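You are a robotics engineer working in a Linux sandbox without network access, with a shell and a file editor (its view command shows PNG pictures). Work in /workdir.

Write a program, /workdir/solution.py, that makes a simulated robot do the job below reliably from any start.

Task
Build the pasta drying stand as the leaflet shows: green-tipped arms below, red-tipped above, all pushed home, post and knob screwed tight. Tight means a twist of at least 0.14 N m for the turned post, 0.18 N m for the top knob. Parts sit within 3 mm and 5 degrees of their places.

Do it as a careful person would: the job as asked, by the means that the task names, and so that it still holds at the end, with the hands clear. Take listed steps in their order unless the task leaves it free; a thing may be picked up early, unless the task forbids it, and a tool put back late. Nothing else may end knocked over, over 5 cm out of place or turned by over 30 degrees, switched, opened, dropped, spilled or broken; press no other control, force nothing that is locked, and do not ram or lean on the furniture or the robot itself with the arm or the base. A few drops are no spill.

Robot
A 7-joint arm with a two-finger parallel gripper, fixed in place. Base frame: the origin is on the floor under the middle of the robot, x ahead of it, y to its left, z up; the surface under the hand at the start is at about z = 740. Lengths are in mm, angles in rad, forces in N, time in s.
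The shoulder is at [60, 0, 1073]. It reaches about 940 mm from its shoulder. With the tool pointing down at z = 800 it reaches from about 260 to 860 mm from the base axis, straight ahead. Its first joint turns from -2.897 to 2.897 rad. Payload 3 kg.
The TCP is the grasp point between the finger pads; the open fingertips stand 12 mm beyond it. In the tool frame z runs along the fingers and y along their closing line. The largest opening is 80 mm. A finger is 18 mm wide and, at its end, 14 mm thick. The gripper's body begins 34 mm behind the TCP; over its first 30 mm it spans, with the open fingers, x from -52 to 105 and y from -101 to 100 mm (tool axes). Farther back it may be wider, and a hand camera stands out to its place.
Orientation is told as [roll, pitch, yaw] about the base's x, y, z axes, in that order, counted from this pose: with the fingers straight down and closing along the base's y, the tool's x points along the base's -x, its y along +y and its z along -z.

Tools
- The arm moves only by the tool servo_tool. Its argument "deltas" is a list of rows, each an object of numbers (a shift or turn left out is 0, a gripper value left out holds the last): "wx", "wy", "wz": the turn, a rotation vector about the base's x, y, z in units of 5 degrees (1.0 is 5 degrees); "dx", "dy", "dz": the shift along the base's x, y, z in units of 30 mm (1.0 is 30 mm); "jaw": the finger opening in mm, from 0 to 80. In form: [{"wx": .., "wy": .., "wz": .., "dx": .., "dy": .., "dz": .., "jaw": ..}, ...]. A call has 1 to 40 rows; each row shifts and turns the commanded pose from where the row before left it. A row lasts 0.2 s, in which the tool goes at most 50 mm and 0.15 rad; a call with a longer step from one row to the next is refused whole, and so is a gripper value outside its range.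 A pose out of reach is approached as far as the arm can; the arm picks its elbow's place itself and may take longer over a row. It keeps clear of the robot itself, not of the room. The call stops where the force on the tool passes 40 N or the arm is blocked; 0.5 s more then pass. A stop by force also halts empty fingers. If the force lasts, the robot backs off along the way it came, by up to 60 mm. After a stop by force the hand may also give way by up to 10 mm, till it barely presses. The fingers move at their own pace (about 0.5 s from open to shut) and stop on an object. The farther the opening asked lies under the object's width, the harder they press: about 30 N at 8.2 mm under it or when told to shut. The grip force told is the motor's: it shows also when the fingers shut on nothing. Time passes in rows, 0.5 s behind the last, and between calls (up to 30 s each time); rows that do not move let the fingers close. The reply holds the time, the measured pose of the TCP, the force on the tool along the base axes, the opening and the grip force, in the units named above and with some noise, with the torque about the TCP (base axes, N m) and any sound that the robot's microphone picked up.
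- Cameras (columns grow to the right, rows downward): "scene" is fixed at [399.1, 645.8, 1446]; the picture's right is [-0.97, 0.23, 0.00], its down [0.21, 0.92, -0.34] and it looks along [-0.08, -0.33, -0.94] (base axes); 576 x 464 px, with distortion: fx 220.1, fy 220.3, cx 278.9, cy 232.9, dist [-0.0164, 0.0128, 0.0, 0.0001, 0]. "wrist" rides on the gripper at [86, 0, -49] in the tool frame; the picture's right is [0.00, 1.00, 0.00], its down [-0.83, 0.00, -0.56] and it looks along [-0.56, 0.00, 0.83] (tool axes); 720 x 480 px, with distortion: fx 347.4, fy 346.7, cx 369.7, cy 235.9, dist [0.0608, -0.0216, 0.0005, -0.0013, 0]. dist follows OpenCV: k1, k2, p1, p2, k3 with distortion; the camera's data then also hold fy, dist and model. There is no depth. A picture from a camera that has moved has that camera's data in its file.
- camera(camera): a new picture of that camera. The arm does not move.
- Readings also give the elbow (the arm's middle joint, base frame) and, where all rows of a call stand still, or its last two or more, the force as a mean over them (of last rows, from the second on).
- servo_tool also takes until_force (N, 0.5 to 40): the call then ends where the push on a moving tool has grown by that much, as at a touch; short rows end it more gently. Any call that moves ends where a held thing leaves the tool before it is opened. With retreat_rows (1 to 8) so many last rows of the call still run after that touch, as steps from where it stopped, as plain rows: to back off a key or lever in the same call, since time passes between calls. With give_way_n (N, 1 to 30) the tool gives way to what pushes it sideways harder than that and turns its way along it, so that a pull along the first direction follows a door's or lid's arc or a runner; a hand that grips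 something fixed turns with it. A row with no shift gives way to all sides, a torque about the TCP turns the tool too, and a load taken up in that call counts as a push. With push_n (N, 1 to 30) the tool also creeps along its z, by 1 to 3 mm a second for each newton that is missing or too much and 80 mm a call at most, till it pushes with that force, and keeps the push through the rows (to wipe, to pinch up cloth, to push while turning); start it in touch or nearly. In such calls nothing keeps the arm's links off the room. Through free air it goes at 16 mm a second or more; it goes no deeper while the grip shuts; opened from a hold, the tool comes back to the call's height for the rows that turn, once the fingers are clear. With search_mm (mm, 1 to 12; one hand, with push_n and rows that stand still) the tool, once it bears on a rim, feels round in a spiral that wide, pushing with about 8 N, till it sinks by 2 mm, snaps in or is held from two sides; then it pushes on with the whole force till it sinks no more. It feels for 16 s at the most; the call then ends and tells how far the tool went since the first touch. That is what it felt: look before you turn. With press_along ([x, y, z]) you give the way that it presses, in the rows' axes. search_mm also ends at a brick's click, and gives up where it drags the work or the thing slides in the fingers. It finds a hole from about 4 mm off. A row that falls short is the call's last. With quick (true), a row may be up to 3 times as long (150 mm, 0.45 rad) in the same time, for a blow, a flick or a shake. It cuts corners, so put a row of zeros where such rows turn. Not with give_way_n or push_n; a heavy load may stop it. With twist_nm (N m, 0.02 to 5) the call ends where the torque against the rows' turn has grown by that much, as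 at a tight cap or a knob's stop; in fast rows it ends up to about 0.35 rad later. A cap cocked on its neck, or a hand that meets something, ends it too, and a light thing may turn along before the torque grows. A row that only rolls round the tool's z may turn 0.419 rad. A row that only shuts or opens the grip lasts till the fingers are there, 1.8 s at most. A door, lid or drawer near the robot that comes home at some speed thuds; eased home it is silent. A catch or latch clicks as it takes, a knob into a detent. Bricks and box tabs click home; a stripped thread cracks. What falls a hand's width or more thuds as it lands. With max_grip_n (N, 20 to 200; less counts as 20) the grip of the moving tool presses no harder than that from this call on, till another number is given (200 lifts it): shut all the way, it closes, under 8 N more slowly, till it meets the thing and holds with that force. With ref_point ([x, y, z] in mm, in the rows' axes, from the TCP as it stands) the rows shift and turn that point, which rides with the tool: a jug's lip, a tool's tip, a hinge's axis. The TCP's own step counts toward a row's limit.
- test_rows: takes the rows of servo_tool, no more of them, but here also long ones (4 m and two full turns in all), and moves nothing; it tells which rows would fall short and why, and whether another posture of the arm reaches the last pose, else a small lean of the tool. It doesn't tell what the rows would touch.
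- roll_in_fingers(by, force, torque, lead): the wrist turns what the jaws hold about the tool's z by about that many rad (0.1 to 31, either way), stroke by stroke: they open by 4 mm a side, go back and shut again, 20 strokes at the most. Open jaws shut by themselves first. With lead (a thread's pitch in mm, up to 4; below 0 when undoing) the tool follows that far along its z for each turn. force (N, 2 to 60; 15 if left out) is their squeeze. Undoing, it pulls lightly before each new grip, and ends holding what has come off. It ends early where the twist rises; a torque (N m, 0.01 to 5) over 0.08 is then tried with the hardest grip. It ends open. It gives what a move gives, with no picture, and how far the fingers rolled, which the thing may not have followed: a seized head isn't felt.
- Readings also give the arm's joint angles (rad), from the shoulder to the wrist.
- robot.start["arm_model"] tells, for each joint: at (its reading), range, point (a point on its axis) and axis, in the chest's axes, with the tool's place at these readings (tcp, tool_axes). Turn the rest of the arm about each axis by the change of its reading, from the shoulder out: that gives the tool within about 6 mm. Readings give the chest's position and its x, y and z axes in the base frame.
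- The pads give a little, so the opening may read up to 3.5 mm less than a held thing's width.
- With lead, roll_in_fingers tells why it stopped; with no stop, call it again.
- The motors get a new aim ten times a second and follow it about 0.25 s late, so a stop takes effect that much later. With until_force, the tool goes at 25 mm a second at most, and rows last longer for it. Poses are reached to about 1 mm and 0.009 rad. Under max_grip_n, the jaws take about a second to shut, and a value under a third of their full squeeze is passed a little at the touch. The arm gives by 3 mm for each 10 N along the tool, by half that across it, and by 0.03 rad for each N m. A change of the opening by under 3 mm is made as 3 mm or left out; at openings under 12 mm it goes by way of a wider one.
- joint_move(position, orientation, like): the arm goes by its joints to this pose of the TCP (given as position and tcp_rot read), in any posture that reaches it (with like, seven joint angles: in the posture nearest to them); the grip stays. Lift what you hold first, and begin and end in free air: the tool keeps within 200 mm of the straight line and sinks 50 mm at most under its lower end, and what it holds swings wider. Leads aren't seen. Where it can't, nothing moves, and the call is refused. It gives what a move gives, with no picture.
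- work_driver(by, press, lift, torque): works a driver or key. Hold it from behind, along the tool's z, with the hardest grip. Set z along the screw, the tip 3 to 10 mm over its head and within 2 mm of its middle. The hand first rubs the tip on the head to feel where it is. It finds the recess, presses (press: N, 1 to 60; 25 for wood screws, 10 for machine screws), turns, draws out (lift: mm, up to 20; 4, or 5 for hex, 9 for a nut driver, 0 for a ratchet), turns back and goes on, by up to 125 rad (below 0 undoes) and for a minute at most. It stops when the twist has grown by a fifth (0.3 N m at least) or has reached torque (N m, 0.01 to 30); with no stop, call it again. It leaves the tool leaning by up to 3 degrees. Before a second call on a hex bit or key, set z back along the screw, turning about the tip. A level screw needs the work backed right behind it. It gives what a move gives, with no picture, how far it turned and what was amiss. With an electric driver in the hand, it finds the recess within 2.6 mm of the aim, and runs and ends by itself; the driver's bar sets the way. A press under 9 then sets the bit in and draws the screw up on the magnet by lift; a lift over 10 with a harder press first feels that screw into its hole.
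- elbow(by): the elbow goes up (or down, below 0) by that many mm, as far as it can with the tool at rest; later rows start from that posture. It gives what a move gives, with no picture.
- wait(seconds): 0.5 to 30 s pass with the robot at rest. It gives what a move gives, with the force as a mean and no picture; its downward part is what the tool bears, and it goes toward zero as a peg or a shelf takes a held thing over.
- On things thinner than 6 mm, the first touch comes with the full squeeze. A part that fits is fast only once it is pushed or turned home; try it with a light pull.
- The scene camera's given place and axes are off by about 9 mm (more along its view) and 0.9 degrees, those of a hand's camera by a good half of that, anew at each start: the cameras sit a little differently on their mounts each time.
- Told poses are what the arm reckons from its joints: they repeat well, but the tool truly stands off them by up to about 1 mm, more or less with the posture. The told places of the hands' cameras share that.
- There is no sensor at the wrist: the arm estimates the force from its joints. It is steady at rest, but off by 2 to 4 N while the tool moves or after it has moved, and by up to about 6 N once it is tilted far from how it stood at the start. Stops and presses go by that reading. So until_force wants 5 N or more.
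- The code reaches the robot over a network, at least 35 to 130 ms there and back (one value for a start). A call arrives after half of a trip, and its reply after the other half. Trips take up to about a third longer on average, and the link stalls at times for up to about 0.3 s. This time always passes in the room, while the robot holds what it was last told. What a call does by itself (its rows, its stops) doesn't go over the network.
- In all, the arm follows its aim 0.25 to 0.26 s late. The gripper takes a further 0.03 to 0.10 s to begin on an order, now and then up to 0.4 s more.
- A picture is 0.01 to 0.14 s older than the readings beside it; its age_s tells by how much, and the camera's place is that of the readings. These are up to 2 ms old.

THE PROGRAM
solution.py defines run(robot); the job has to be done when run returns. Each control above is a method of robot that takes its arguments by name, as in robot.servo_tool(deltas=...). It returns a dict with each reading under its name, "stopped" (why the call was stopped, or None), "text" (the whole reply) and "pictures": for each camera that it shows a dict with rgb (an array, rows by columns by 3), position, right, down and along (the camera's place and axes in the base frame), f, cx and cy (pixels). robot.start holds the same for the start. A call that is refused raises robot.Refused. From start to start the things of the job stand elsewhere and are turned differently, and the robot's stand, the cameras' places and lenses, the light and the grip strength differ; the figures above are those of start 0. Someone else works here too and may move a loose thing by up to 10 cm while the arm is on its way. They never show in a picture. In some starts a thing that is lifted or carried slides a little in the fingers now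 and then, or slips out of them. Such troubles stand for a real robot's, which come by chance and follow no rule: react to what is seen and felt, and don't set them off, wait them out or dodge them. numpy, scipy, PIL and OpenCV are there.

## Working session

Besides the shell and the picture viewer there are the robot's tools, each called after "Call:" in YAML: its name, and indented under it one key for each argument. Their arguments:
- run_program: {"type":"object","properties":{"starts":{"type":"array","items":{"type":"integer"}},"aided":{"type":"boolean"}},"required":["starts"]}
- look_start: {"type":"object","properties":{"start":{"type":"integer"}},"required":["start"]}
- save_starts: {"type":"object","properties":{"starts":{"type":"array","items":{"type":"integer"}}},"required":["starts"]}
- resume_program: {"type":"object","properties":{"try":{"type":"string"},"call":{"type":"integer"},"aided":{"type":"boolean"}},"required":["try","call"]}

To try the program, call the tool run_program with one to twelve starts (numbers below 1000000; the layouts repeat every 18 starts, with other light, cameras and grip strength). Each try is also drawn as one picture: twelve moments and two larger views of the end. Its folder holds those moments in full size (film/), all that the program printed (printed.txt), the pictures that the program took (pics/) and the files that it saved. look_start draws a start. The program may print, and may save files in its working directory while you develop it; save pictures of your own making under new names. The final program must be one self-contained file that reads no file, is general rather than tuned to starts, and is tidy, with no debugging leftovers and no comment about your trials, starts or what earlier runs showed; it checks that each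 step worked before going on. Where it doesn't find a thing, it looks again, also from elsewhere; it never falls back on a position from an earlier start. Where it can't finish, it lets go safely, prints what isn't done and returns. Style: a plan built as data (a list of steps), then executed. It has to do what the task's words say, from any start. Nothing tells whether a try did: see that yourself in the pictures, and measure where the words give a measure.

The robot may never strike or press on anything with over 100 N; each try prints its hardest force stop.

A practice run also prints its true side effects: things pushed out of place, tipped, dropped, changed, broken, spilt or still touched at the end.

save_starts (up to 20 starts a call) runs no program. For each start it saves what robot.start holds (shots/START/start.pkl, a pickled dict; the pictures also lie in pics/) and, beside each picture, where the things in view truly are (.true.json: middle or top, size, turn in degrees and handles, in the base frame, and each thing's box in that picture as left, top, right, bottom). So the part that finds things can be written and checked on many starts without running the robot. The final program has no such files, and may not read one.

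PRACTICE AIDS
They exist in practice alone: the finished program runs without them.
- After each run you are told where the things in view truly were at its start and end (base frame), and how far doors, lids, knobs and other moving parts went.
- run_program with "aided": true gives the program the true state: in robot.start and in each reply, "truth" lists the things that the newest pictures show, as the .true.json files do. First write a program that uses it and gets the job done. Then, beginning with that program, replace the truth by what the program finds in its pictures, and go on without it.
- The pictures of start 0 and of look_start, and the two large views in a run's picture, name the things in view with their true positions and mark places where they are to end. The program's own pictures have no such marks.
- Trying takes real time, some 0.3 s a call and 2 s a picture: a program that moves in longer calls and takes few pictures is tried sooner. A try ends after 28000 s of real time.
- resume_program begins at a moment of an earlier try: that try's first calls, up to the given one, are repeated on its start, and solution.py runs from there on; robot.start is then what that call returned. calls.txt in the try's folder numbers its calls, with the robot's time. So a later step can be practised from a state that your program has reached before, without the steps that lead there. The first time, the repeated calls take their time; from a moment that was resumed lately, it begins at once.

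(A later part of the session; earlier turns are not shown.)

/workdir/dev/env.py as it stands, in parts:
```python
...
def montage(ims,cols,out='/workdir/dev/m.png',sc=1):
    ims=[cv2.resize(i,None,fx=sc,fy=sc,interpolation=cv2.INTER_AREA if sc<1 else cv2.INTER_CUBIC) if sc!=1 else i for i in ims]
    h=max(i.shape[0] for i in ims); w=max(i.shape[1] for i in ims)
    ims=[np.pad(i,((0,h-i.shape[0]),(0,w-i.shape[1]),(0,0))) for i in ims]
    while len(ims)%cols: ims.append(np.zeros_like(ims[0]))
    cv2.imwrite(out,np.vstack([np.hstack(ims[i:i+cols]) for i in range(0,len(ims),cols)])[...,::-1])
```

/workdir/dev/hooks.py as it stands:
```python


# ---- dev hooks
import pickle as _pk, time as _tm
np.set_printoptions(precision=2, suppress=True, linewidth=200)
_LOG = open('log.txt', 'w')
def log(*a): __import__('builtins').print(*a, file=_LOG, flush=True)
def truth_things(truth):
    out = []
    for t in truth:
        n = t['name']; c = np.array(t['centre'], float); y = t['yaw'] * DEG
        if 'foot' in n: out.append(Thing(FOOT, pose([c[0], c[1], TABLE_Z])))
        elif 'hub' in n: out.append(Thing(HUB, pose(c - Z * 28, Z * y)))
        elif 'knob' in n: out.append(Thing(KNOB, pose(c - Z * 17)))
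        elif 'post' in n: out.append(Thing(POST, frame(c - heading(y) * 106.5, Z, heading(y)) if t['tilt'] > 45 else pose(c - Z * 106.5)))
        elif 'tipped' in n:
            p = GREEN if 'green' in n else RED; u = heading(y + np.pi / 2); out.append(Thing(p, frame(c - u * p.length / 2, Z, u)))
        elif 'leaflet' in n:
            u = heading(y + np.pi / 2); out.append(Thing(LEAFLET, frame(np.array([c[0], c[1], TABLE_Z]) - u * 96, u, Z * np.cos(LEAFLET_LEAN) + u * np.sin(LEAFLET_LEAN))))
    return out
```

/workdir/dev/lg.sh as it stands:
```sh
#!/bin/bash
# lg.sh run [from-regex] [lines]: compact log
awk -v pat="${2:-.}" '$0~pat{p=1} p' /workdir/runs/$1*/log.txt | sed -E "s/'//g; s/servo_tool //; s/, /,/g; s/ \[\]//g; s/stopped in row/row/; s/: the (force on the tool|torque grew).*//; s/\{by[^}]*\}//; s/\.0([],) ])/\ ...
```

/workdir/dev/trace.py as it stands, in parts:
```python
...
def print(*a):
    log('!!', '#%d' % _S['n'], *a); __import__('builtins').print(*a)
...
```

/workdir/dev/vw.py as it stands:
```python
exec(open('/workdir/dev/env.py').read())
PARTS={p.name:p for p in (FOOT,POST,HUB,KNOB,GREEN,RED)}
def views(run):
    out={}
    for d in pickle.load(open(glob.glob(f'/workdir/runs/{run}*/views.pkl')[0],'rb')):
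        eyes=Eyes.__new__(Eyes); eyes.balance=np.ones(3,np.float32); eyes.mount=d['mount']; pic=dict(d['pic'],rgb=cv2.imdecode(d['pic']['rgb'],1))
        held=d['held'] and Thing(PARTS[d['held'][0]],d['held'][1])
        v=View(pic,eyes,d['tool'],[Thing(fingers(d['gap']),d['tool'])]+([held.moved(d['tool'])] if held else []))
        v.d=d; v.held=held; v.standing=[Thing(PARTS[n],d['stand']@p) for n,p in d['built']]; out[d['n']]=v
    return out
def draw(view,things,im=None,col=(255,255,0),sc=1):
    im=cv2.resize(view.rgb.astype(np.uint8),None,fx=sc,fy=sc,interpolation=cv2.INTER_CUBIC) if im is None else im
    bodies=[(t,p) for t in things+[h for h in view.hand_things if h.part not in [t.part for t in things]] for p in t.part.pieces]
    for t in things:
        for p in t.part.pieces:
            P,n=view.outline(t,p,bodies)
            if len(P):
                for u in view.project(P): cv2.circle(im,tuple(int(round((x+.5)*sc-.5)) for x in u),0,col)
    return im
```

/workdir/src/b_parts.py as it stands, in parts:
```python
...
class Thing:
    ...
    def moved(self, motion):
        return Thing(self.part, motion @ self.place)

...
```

```bash
cd /workdir && cat runs/027_start2/printed.txt; W=200 dev/lg.sh 027_start2 'hub' 70
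```

```text
Setback in 'slide the hub onto the pin': the hub does not sit in the fingers as it should
Setback in 'slide the hub onto the pin': a green-tipped arm is not to be seen
Setback in 'slide the hub onto the pin': the hub does not sit in the fingers as it should
Setback in 'slide the hub onto the pin': a green-tipped arm is not to be seen
Setback in 'slide the hub onto the pin': a green-tipped arm is not to be seen
Not done: slide the hub onto the pin; set the knob on the pin; screw the knob down; tighten the knob; make room round the stand; push green-tipped arm 1 home; push green-tipped arm 2 home; push green-tipped arm 3 home; push green-tipped arm 4 home; push red-tipped arm 1 home; push red-tipped arm 2 home; push red-tipped arm 3 home; push red-tipped arm 4 home; check that all the arms are still home
 survey:foot [-0.1,0.1,0]; post [0.2,0.7,0] yaw -0.2; gree [-0.8,0.1,0] yaw -0.4; gree [-0.3,-0.3,0] yaw -0.4; gree [-0.1,0.3,0] yaw -0.5; gree [-0.2,-0,0] yaw -0.1; red- [-0.9,0.4,0] yaw -0.2; red- [
== stand the post on the foots stud #19 t 24.3
 locate #21 post {wood:0.86,steel:0.92} moved [0.9,-0.4,0] err [1.1,0.3,0] yaw -0.4 tilt 90.0/90
 hold #26 {wood:0.57,steel:0.79} end [-100.1,0,0] seen [-99.6,0.3,-1.2] pitch -0.9 err [1.2,0.4,-0.4] yaw 89.6 tilt 91.0/90 gap 27.2
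 hold #33 {wood:0.92,steel:0.99} end [-100.1,0,0] seen [-99.7,0.6,0.2] pitch -0.3 err [1.4,-0.9,1.6] tilt 0.6/0 gap 27.2
 #40 {until_force:6} p [470.1,499.6,867.9] F [-3.5,2.1,-3] T [0.06,-0.21,-0.17] gap 27.2 row 4
 stand 3 {wood:0.97,white:1,steel:0.74} [469.7,499.9] err [-0.3,-0.1,-0.5] tilt 0.0/0
 inspect  [(foot,-43),( hub,11),(post,160),(knob,-153)]
 top post {wood:0.97,steel:0.77} over seat 4.4 err [-0.3,-0.1,-0.5] tilt 0.0/0
== screw the post down by its pin #51 t 72.6
 foot #53 {white:0.99} shift [0.1,0.1] err [-0.2,0,0] tilt 0.0/0 F [0.3,-1.5,1.1]
 #63 roll_in_fingers  p [469.9,499.7,951.7] F [-1.1,-0.5,0.6] T [0.12,0,0.08] gap 18 [rolled:10.001] 
 #64 roll_in_fingers  p [470,499.2,950.1] F [-0.9,-1.1,1.1] T [0.21,-0.09,0.05] gap 18 [rolled:10.001] 
 #65 roll_in_fingers  p [471.3,498.4,949.4] F [-0.4,0.5,0.2] T [0.07,-0.08,0.12] gap 17.6 [rolled:5.707] the twist at the wrist rose to the torqu
 stand 3 {wood:0.96,white:1,steel:0.74} [471.7,500.6] err [-0.3,-0.4,-0.5] tilt 0.0/0
 inspect  [(foot,-47),( hub,11),(post,172),(knob,-153)]
 top post {wood:0.96,steel:0.75} over seat -0.6 err [-0.3,-0.4,-0.5] tilt 0.0/0
== tighten the post #73 t 220.8
 foot #76 {white:1.0} shift [3.7,1.8] err [3.4,1.4,0] tilt 0.0/0 F [-1.6,0.5,-1.9]
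 #87 {twist_nm:0.22} p [472.9,500.7,861.3] F [-4.4,1,-2.4] T [0.16,0,-0.2] gap 27.2 row 9
 #92 {twist_nm:0.22} p [472.4,500.8,861.6] F [-2.1,-0.8,-1.5] T [0.42,-0.06,-0.51] gap 26.8 row 3
 #97 {twist_nm:0.22} p [472,500.2,861.9] F [-2.5,-0.8,-2.8] T [0.44,-0.19,-0.48] gap 26.8 row 2
 stand 3 {wood:0.97,white:1,steel:0.69} [469.5,499.7] err [-0.5,-0.3,-0.5] tilt 0.0/0
 inspect  [(foot,-48),( hub,11),(post,158),(knob,-153)]
== slide the hub onto the pin #108 t 267.9
 locate #111 hub {dark:0.7} moved [0.9,-0.7,0] err [0,-0.3,0] yaw -0.4 tilt 0.0/0
 x seen_hold #121 {dark:0.55}
!! #122 Setback in slide the hub onto the pin:the hub does not sit in the fingers as it should
 sweep [(39,0.48),(71,0.43),(102,0.31),(8,0.29)]
 stand 3 {wood:0.93,white:0.99,steel:0.97} [469.4,499.5] err [-0.6,-0.5,-0.5] tilt 0.0/0
 inspect  [(foot,-48),( hub,-5),(post,158),(knob,-153)]
!! #138 Setback in slide the hub onto the pin:a green is not to be seen
 sweep [(59,0.61),(91,0.32),(28,0.36)]
 stand 3 {wood:0.93,white:0.98,steel:0.94} [469.5,499.5] err [-0.5,-0.5,-0.5] tilt 0.0/0
 inspect  [(foot,-48),( hub,-4),(post,158),(knob,-153)]
 survey:foot [-0.5,-0.5,0]; gree [-0.4,-0.3,0] yaw 0.1; gree [-0.2,0.3,0] yaw -0.4; gree [-0.8,0,0] yaw -0.1; gree [-0.6,-0.6,0] yaw -0.2; red- [-1.2,0.2,0] yaw -0.0; red- [-0.5,0.5,0] yaw -0.0; red- 
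 locate #158 hub {dark:0.7} moved [-0.1,0.1,0] err [0.7,-0.7,-0] yaw -0.2 tilt 0.1/0
 x seen_hold #163 {dark:0.58}
!! #164 Setback in slide the hub onto the pin:the hub does not sit in the fingers as it should
 sweep [(51,0.65),(82,0.33),(19,0.31)]
 stand 3 {wood:0.93,white:0.97,steel:0.97} [469.4,499.4] err [-0.6,-0.6,-0.5] tilt 0.0/0
 inspect  [(foot,-48),( hub,-5),(post,158),(knob,-153)]
!! #177 Setback in slide the hub onto the pin:a green is not to be seen
 sweep [(39,0.47),(71,0.42),(102,0.31),(8,0.29)]
 stand 3 {wood:0.94,white:0.98,steel:0.95} [469.6,499.4] err [-0.4,-0.6,-0.5] tilt 0.0/0
 inspect  [(foot,-48),( hub,-4),(post,158),(knob,-153)]
!! #192 Setback in slide the hub onto the pin:a green is not to be seen
!! #199 Not done:slide the hub onto the pin; set the knob on the pin; screw the knob down; tighten the knob; make room round the stand; push green 1 home; push green-tipped arm 2 home; push green-tipp
end 408.7 cpu 25
```

```bash
cd /workdir && cat dev/env.py; cat > dev/x.py <<'E'
exec(open('/workdir/dev/vw.py').read())
V=views('027_start2'); print(list(V))
ims=[draw(V[n],[V[n].held.moved(V[n].tool)]) for n in (121,163)]
ims+=[V[n].rgb.astype(np.uint8) for n in V if 122<n<=133][:4]
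montage(ims,2,sc=0.9)
E
python3 dev/x.py
```

```text
import glob, os, pickle, sys
_src=''.join(open(f).read() for f in sorted(glob.glob('/workdir/src/*.py')))
exec(compile(_src,'src','exec'))
exec(open('/workdir/dev/hooks.py').read().replace("open('log.txt', 'w')","sys.stdout"))
DATA={int(d.split('start')[1].split('/')[0]):d for d in sorted(glob.glob('/workdir/runs/02[12]_start*/data.pkl'))}
def load(s): return pickle.load(open(DATA[s],'rb'))
def montage(ims,cols,out='/workdir/dev/m.png',sc=1):
    ims=[cv2.resize(i,None,fx=sc,fy=sc,interpolation=cv2.INTER_AREA if sc<1 else cv2.INTER_CUBIC) if sc!=1 else i for i in ims]
    h=max(i.shape[0] for i in ims); w=max(i.shape[1] for i in ims)
    ims=[np.pad(i,((0,h-i.shape[0]),(0,w-i.shape[1]),(0,0))) for i in ims]
    while len(ims)%cols: ims.append(np.zeros_like(ims[0]))
    cv2.imwrite(out,np.vstack([np.hstack(ims[i:i+cols]) for i in range(0,len(ims),cols)])[...,::-1])
[3, 5, 7, 9, 11, 13, 15, 17, 19, 21, 26, 33, 47, 49, 51, 53, 69, 71, 73, 76, 104, 106, 108, 111, 121, 125, 127, 129, 132, 134, 136, 138, 140, 142, 144, 146, 148, 150, 158, 163, 167, 169, 171, 173, 175, 177, 179, 181, 183, 186, 188, 190, 192]
```

View /workdir/dev/m.png

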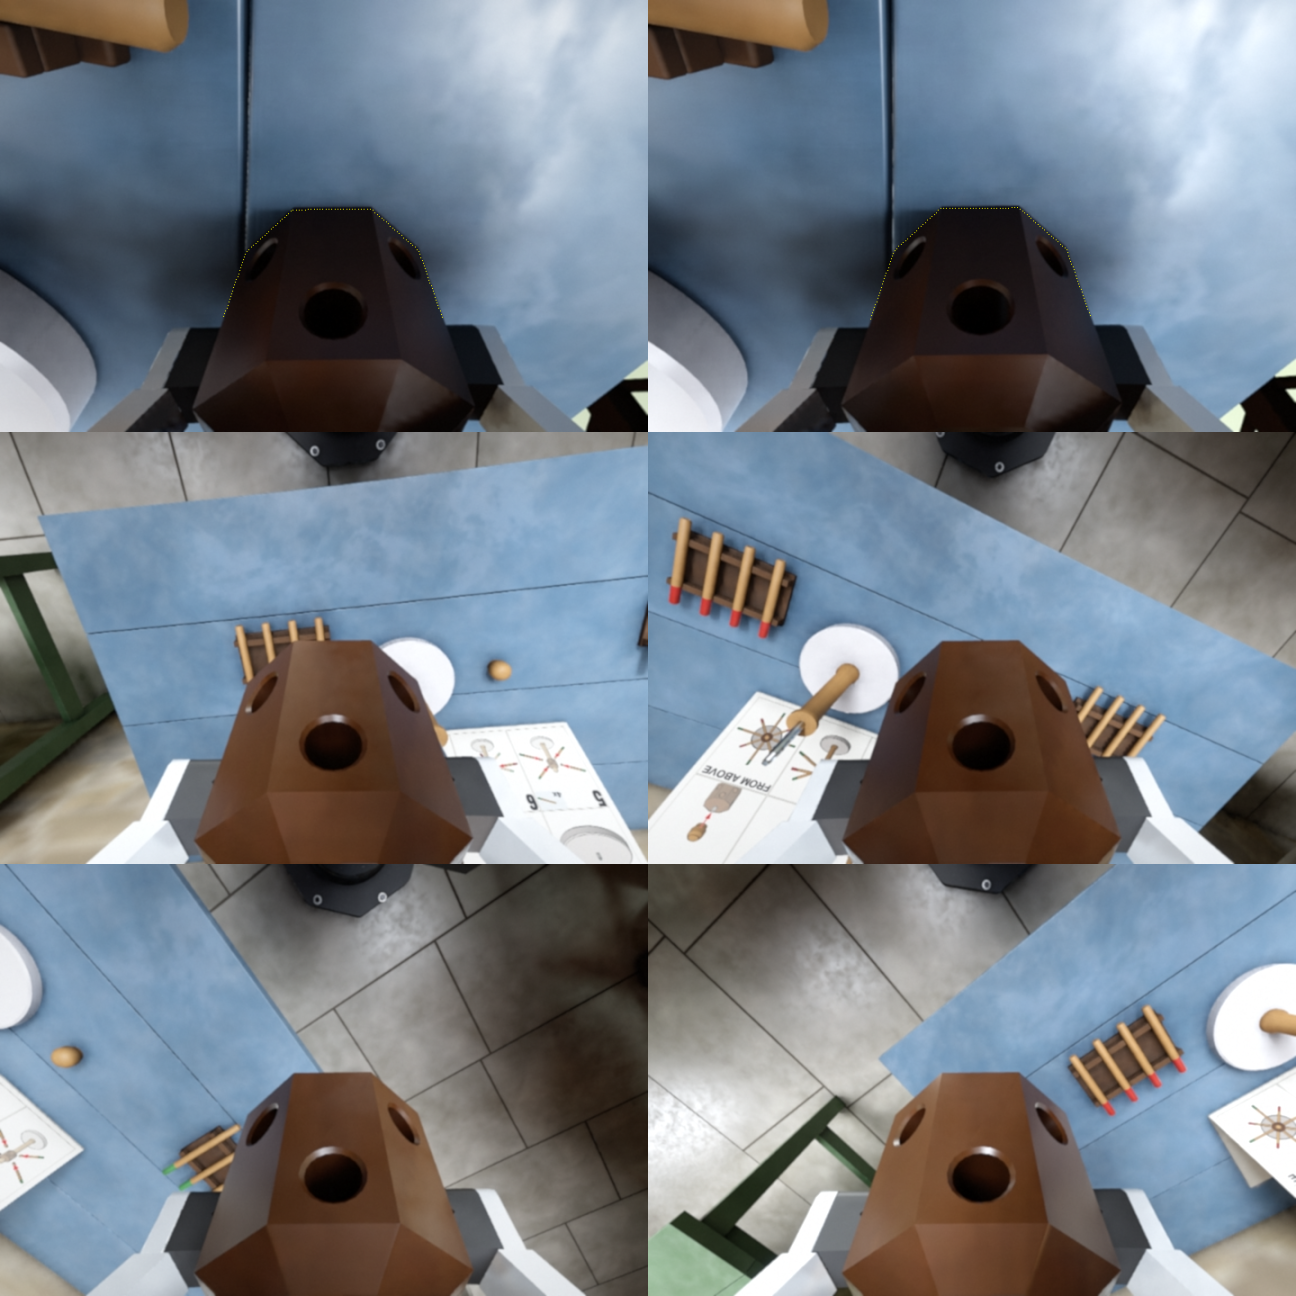

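```bash
cd /workdir && W=190 dev/lg.sh 027_start8 '.' 90
```

```text
== find the parts #0 t 0.0
 sweep [(6,0.62),(37,0.49),(69,0.36),(-25,0.41)]
 calib {white:0.95} [-7.9,-6.5,-6.1] [0.5,-0.2,0.6] white [180,180,178]
 survey:foot [0.9,0,0]; post [0.7,-1,0] yaw 0.1; gree [0.8,-0.8,0] yaw 0.1; gree [0.7,-0.9,0] yaw 0.2; gree [0.6,-0.8,0] yaw -0.2; gree [0.7,-0.8,0] yaw -0.3; red- [0.3,-0.4,0] yaw -0.1; red
== stand the post on the foots stud #22 t 31.8
 locate #24 post {steel:0.63,wood:0.96} moved [-0,0,0] err [0.7,-1,0] yaw 0 tilt 90.0/90
 x seen_hold #34 {steel:0.17,wood:0.16}
!! #35 Setback in stand the post on the foots stud:the post does not sit in the fingers as it should
 sweep [(29,0.43),(60,0.33),(-3,0.39),(-34,0.21)]
 stand 3 {white:0.69} [450.9,328.5] err [0.9,0.5,0] tilt 0.0/0
 inspect  [(foot,142),( hub,-8),(post,-149),(knob,-18)]
!! #51 Setback in stand the post on the foots stud:a red is not to be seen
 sweep [(49,0.32),(17,0.52),(-14,0.3)]
 stand 3 {white:0.76} [451.2,328.6] err [1.2,0.6,0] tilt 0.0/0
 inspect  [(foot,142),( hub,-8),(post,-147),(knob,-18)]
!! #63 Setback in stand the post on the foots stud:a red is not to be seen
 sweep [(40,0.34),(71,0.35),(9,0.51),(-23,0.26)]
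 stand 3 {white:0.74} [451.3,328.2] err [1.3,0.2,0] tilt 0.0/0
 inspect  [(foot,142),( hub,-8),(post,-147),(knob,-18)]
 survey:foot [1.3,0.2,0]; gree [0.7,-0.3,0] yaw -0.5; gree [1,-0.3,0] yaw -0.5; gree [1.8,-0.4,0] yaw -0.2; gree [1.1,-0.6,0] yaw -0.4; red- [0.7,0.1,0] yaw -0.4; red- [0.2,-0.2,0] yaw -0.4;
 x locate #84 {steel:0.05,wood:0.36}
!! #84 Setback in stand the post on the foots stud:the post is not where it was
 sweep [(29,0.57),(60,0.4),(-3,0.55),(-34,0.38)]
 calib {white:0.97} [-7.6,-6.6,-6] [0.6,-0.3,0.7] white [179,179,177]
 survey:foot [1,-0.1,0]; post [0.4,-1.2,0] yaw 90.1; gree [1.7,-0.9,0] yaw 0.6; gree [1,-1.3,0] yaw -0.4; gree [1,-1.2,0] yaw -0.4; gree [1.2,-1.5,0] yaw -0.3; red- [-0.5,-0.6,0] yaw -0.3; r
!! #106 Setback in stand the post on the foots stud:there is no room for the hand
!! #107 Not done:stand the post on the foots stud; screw the post down by its pin; tighten the post; slide the hub onto the pin; set the knob on the pin; screw the knob down; tighten the kno
end 172 cpu 32
```

```bash
cd /workdir && W=190 dev/lg.sh 027_start7 '== make room' 110
```

```text
== make room round the stand #237 t 588.8
 foot #239 {white:0.96} shift [0,0] err [1,0.9,0] tilt 0.0/0 F [-1.5,0.4,0.8]
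 stand 3 {white:0.99,wood:0.92,dark:0.87} [168.5,445.2] err [0.5,0.2,0] yaw -0.2 tilt 0.0/0
 inspect [4,3.7,4.2] [(foot,-69),( hub,10),(post,104),(knob,135)]
== push green 1 home #259 t 619.6
 locate #261 green {green:0.96,wood:0.98} moved [-0.5,-0.4,0] err [0.5,-0.1,0] yaw -0.1 tilt 90.0/90
 hold #268 {green:0.93,wood:0.94} end [-85.6,0,-0.2] seen [-85.3,-0,-2] pitch -0.7 err [0.5,-0.2,0.4] yaw -0.1 tilt 90.6/90 gap 10.9
 hold #276 {green:0.98,wood:0.91} end [-85.6,0,-0.2] seen [-85.4,-0.3,0] pitch -0.1 err [0.7,0.1,-0.4] yaw 0 tilt 90.0/90 gap 10.9
 foot #276 {white:0.95} shift [0.1,-0] err [0.6,0.2,0] tilt 0.0/0 F [-1.7,0.4,0.6]
 foot #284 {white:0.93} shift [0.1,0] err [0.8,0.2,0] tilt 0.0/0 F [-2,-3.2,-0.3]
 arm_gap 10.3
 stand 1 {white:0.98,wood:0.93,dark:0.83} [169.5,445.1] err [0.5,0.1,0] yaw -0.2 tilt 0.0/0
 gauge #291 {green:1,wood:0.96} gap -1 err [0.6,0.5,-0.8] yaw 0 tilt 89.8/90 true gap -0.6
== push green 2 home #291 t 668.3
 locate #293 green {green:0.98,wood:0.98} moved [-0.5,-0.9,0] err [0.9,0.3,0] yaw -0 tilt 90.0/90
 hold #300 {green:0.94,wood:0.94} end [-86.2,0,-0.6] seen [-85.5,0,-1.7] pitch -0.5 err [0.4,-0,0.3] yaw -0.1 tilt 90.3/90 gap 10.6
 hold #307 {green:0.98,wood:0.91} end [-86.2,0,-0.6] seen [-85.9,-0.4,-1.2] pitch -0.6 err [-0.6,0.7,-0.3] yaw -0.1 tilt 90.4/90 gap 10.6
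 foot #307 {white:0.78} shift [0.2,0.4] err [0.7,0.5,0] tilt 0.0/0 F [-1.1,-0.5,1.1]
 foot #311 {white:0.76} shift [-0.2,0.4] err [0.5,0.9,0] tilt 0.0/0 F [2.3,-0.6,1.4]
 arm_gap 11.5
 stand 1 {white:0.8,wood:0.95,dark:0.45} [169.8,446.2] err [0.8,1.2,0] yaw -0.4 tilt 0.0/0
 gauge #318 {green:1,wood:0.98} gap -1.6 err [-0.5,0.4,-0.9] yaw -0.1 tilt 90.6/90 true gap -0.2
== push green 3 home #318 t 712.0
 locate #320 green {green:0.95,wood:0.98} moved [-0.3,-0.5,0] err [0.2,0.2,0] yaw -0.1 tilt 90.0/90
 hold #326 {green:0.95,wood:0.96} end [-86,-0,-0.6] seen [-85.8,-0.1,-1.5] pitch -0.4 err [0.1,0.2,0.2] yaw -0.1 tilt 90.2/90 gap 10.6
 hold #333 {green:0.96,wood:0.91} end [-86,-0,-0.6] seen [-85.7,-0.2,-0.8] pitch -0.3 err [0.9,0.3,-0.6] yaw -0.3 tilt 90.3/90 gap 10.6
 foot #333 {white:0.99} shift [-0.7,-0.3] err [0.1,0.9,0] tilt 0.0/0 F [-2.4,-0.7,1.1]
 foot #337 {white:0.99} shift [-0,0.1] err [0.1,1,0] tilt 0.0/0 F [-5,-0.5,1.1]
 arm_gap 10.8
 stand 1 {white:0.99,wood:0.96,dark:0.93} [169.5,445.9] err [0.5,-0.1,0] yaw 0 tilt 0.0/0
 gauge #344 {green:1,wood:0.96} gap -0.6 err [0.6,1,0.2] yaw -0.5 tilt 89.9/90 true gap -0.2
== push green 4 home #344 t 756.7
 locate #346 green {green:0.99,wood:0.98} moved [-0.5,-0,0] err [0.2,0.3,0] yaw -0.1 tilt 90.0/90
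 #355 {} p [-18.9,820.6,765.1] F [-1.4,1,2.3] T [0,-0.17,-0.08] gap 10.7 row 1
 hold #356 {green:0.9,wood:0.77} end [-86.5,0,0.9] seen [-86.5,-0.2,-1.7] pitch -1.3 err [0.3,1.2,1.9] yaw -0 tilt 91.0/90 gap 10.7
 hold #363 {green:0.98,wood:0.87} end [-86.5,0,0.9] seen [-87,-0.1,0.9] pitch -0.4 err [0.4,-0.2,-0.2] yaw -0.1 tilt 90.4/90 gap 11.7
 foot #363 {white:0.96} shift [0.2,-0.2] err [0.7,0.8,0] tilt 0.0/0 F [-1.5,0.5,2]
 foot #371 {white:0.9} shift [-1.7,0.7] err [1,0.4,-1] tilt 0.0/1 F [-2,5.9,0.5]
 arm_gap 10.0
 #374 {} p [149.7,539,924.4] F [0.1,-0.3,0] T [0.19,-0.13,-0.15] gap 25.9  [heard:thud]
 stand 1 {white:0.89,wood:0.93,dark:0.76} [166.9,449] err [0.9,1,0] yaw 0.3 tilt 0.0/0
 x gauge #378 {green:0,wood:0.36}
!! #378 Setback in push green 4 home:a green-tipped arm is missing from its hole
 sweep [(85,0.46),(117,0.33),(54,0.62),(22,0.47)]
 stand 3 {white:0.93,wood:0.92,dark:0.83} [166.7,448.4] err [0.7,0.4,0] yaw 1.4 tilt 0.0/0
 inspect [3.2,3.3,3.5] [(foot,-66),( hub,12),(post,107),(knob,138)]
 survey:foot [0.7,0.4,0]; gree [1.8,-4.8,5] yaw -71.9; red- [-0.5,-0,0] yaw 0.0; red- [0.1,-0.2,0] yaw -0.2; red- [-0.2,0.1,0] yaw -0.0; red- [-0.7,-0.6,0] yaw -0 leaflet [369,718,740] 46 tr
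!! #393 Setback in push green 4 home:there is no room for the hand
 sweep [(77,0.52),(108,0.32),(45,0.56),(14,0.42)]
 stand 3 {white:0.93,wood:0.91,dark:0.83} [166.9,448.3] err [0.9,0.3,0] yaw 1.3 tilt 0.0/0
 inspect [3.4,3.4,3.4] [(foot,-66),( hub,12),(post,107),(knob,138)]
 survey:foot [0.9,0.3,0]; gree [2.3,-6.2,5] yaw -72.5; red- [-0.3,0,0] yaw -0.0; red- [0.4,-0.2,0] yaw -0.1; red- [-0.5,-0.7,0] yaw -0.0; red- [-0.1,-0.2,0] yaw 0.2 leaflet [369,718,740] 46 
!! #408 Setback in push green 4 home:there is no room for the hand
 sweep [(65,0.59),(97,0.37),(34,0.5)]
 stand 3 {white:0.94,wood:0.9,dark:0.84} [167.1,448.4] err [1.1,0.4,0] yaw 1.5 tilt 0.0/0
 inspect [3.4,3.4,3.4] [(foot,-66),( hub,12),(post,107),(knob,138)]
 survey:foot [1.1,0.4,0]; gree [2.9,-9.6,5] yaw -73.6; red- [-0.3,-0.3,0] yaw -0.3; red- [-0.5,-0.5,0] yaw -0.2; red- [0,-0.8,0] yaw -0.1; red- [-0.5,-1,0] yaw -0.1 leaflet [369,718,740] 46 
!! #421 Setback in push green 4 home:there is no room for the hand
 sweep [(85,0.46),(117,0.33),(54,0.62),(22,0.47)]
 stand 3 {white:0.93,wood:0.91,dark:0.86} [166.8,448.4] err [0.8,0.4,0] yaw 0.9 tilt 0.0/0
 inspect [3.4,3.4,3.5] [(foot,-66),( hub,12),(post,107),(knob,138)]
 survey:foot [0.8,0.4,0]; gree [1,-4.4,5] yaw -71.2; red- [-0.1,-0.2,0] yaw -0.1; red- [-0.6,0.1,0] yaw -0.0; red- [-0.5,0,0] yaw -0.1; red- [-0.9,-0.6,0] yaw 0 leaflet [369,718,740] 46 true
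!! #436 Setback in push green 4 home:there is no room for the hand
!! #437 Not done:push green 4 home; push red-tipped arm 1 home; push red-tipped arm 2 home; push red-tipped arm 3 home; push red-tipped arm 4 home; check that all the arms are still home
end 905.2 cpu 41
```

```bash
cd /workdir && grep -n '#355' runs/027_start7/log.txt; sed -n 345,380p runs/027_start7/calls.txt | cut -c1-220; cat > dev/x.py <<'E'
exec(open('/workdir/dev/vw.py').read())
V=views('027_start7')
ims=[draw(V[n],([V[n].held.moved(V[n].tool)] if V[n].held else [])+V[n].standing) for n in (356,363,371,378)]
for n in (356,363,371,378): print(n,[(t['name'],t['centre'],t['yaw'],t['tilt']) for t in V[n].d['truth'] if 'green' in t['name'] or 'hub' in t['name']])
V=views('027_start8')
ims+=[draw(V[n],([V[n].held.moved(V[n].tool)] if V[n].held else [])) for n in (24,34)]
for n in (24,34): print(n,[(t['name'],t['centre'],t['yaw'],t['tilt']) for t in V[n].d['truth'] if 'post' in t['name']])
montage(ims,2,sc=0.9)
E
python3 dev/x.py; sed -n 22,36p runs/027_start8/calls.txt | cut -c1-220
```

```text
100:     #355 servo_tool {} p [-18.9, 820.6, 765.1] F [-1.4, 1.0, 2.3] T [0.0, -0.17, -0.08] gap 10.7 [] stopped in row 1: the force on the tool  []
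345 762.8 s joint_move
346 762.8 s camera
347 763.8 s servo_tool
348 767.2 s servo_tool
349 767.9 s servo_tool
350 768.7 s servo_tool
351 769.4 s servo_tool
352 770.2 s servo_tool
353 770.9 s servo_tool
354 771.7 s servo_tool
355 772.5 s servo_tool
356 772.5 s camera
357 773.5 s servo_tool
358 774.6 s servo_tool
359 776.8 s servo_tool
360 779.3 s joint_move
361 780.6 s servo_tool
362 781.3 s servo_tool
363 781.4 s camera
364 782.2 s servo_tool
365 782.9 s servo_tool
366 783.7 s servo_tool
367 784.4 s servo_tool
368 785.2 s servo_tool
369 786.8 s servo_tool
370 793.2 s servo_tool
371 793.2 s camera
372 801.8 s servo_tool
373 803.0 s servo_tool
374 804.4 s servo_tool
375 805.6 s servo_tool
376 806.6 s joint_move
377 807.8 s servo_tool
378 807.8 s camera
379 808.7 s servo_tool
380 814.1 s joint_move
356 [('arm hub', [169.0, 446.0, 935.0], 11.0, 0), ('long green-tipped arm', [-21.0, 819.0, 764.0], -45.0, 90), ('long green-tipped arm', [78.0, 428.0, 921.0], 101.0, 90), ('long green-tipped arm', [260.0, 463.0, 921.0], -79.0, 90), ('long green-tipped arm', [186.0, 355.0, 921.0], -170.0, 90)]
363 [('arm hub', [169.0, 446.0, 935.0], 11.0, 0), ('long green-tipped arm', [145.0, 567.0, 921.0], 11.0, 90), ('long green-tipped arm', [78.0, 428.0, 921.0], 101.0, 90), ('long green-tipped arm', [260.0, 463.0, 921.0], -79.0, 90), ('long green-tipped arm', [186.0, 355.0, 921.0], -170.0, 90)]
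371 [('arm hub', [168.0, 444.0, 936.0], 12.0, 1), ('long green-tipped arm', [147.0, 555.0, 920.0], 13.0, 100), ('long green-tipped arm', [77.0, 423.0, 920.0], 103.0, 92), ('long green-tipped arm', [258.0, 462.0, 921.0], -79.0, 91), ('long green-tipped arm', [186.0, 353.0, 918.0], -169.0, 93)]
378 [('arm hub', [166.0, 448.0, 935.0], 12.0, 0), ('long green-tipped arm', [131.0, 577.0, 759.0], 83.0, 99), ('long green-tipped arm', [76.0, 427.0, 919.0], 104.0, 92), ('long green-tipped arm', [257.0, 467.0, 919.0], -78.0, 92), ('long green-tipped arm', [185.0, 357.0, 919.0], -168.0, 92)]
24 [('turned post', [653.0, 463.0, 758.0], 179.0, 90)]
34 [('turned post', [581.0, 464.0, 758.0], 89.0, 90)]
22 31.8 s camera
23 45.4 s joint_move
24 45.4 s camera
25 46.5 s servo_tool
26 49.9 s servo_tool
27 50.6 s servo_tool
28 51.4 s servo_tool
29 52.1 s servo_tool
30 52.9 s servo_tool
31 53.6 s servo_tool
32 54.4 s servo_tool
33 55.9 s servo_tool
34 55.9 s camera
35 56.8 s servo_tool
36 58.3 s servo_tool
```

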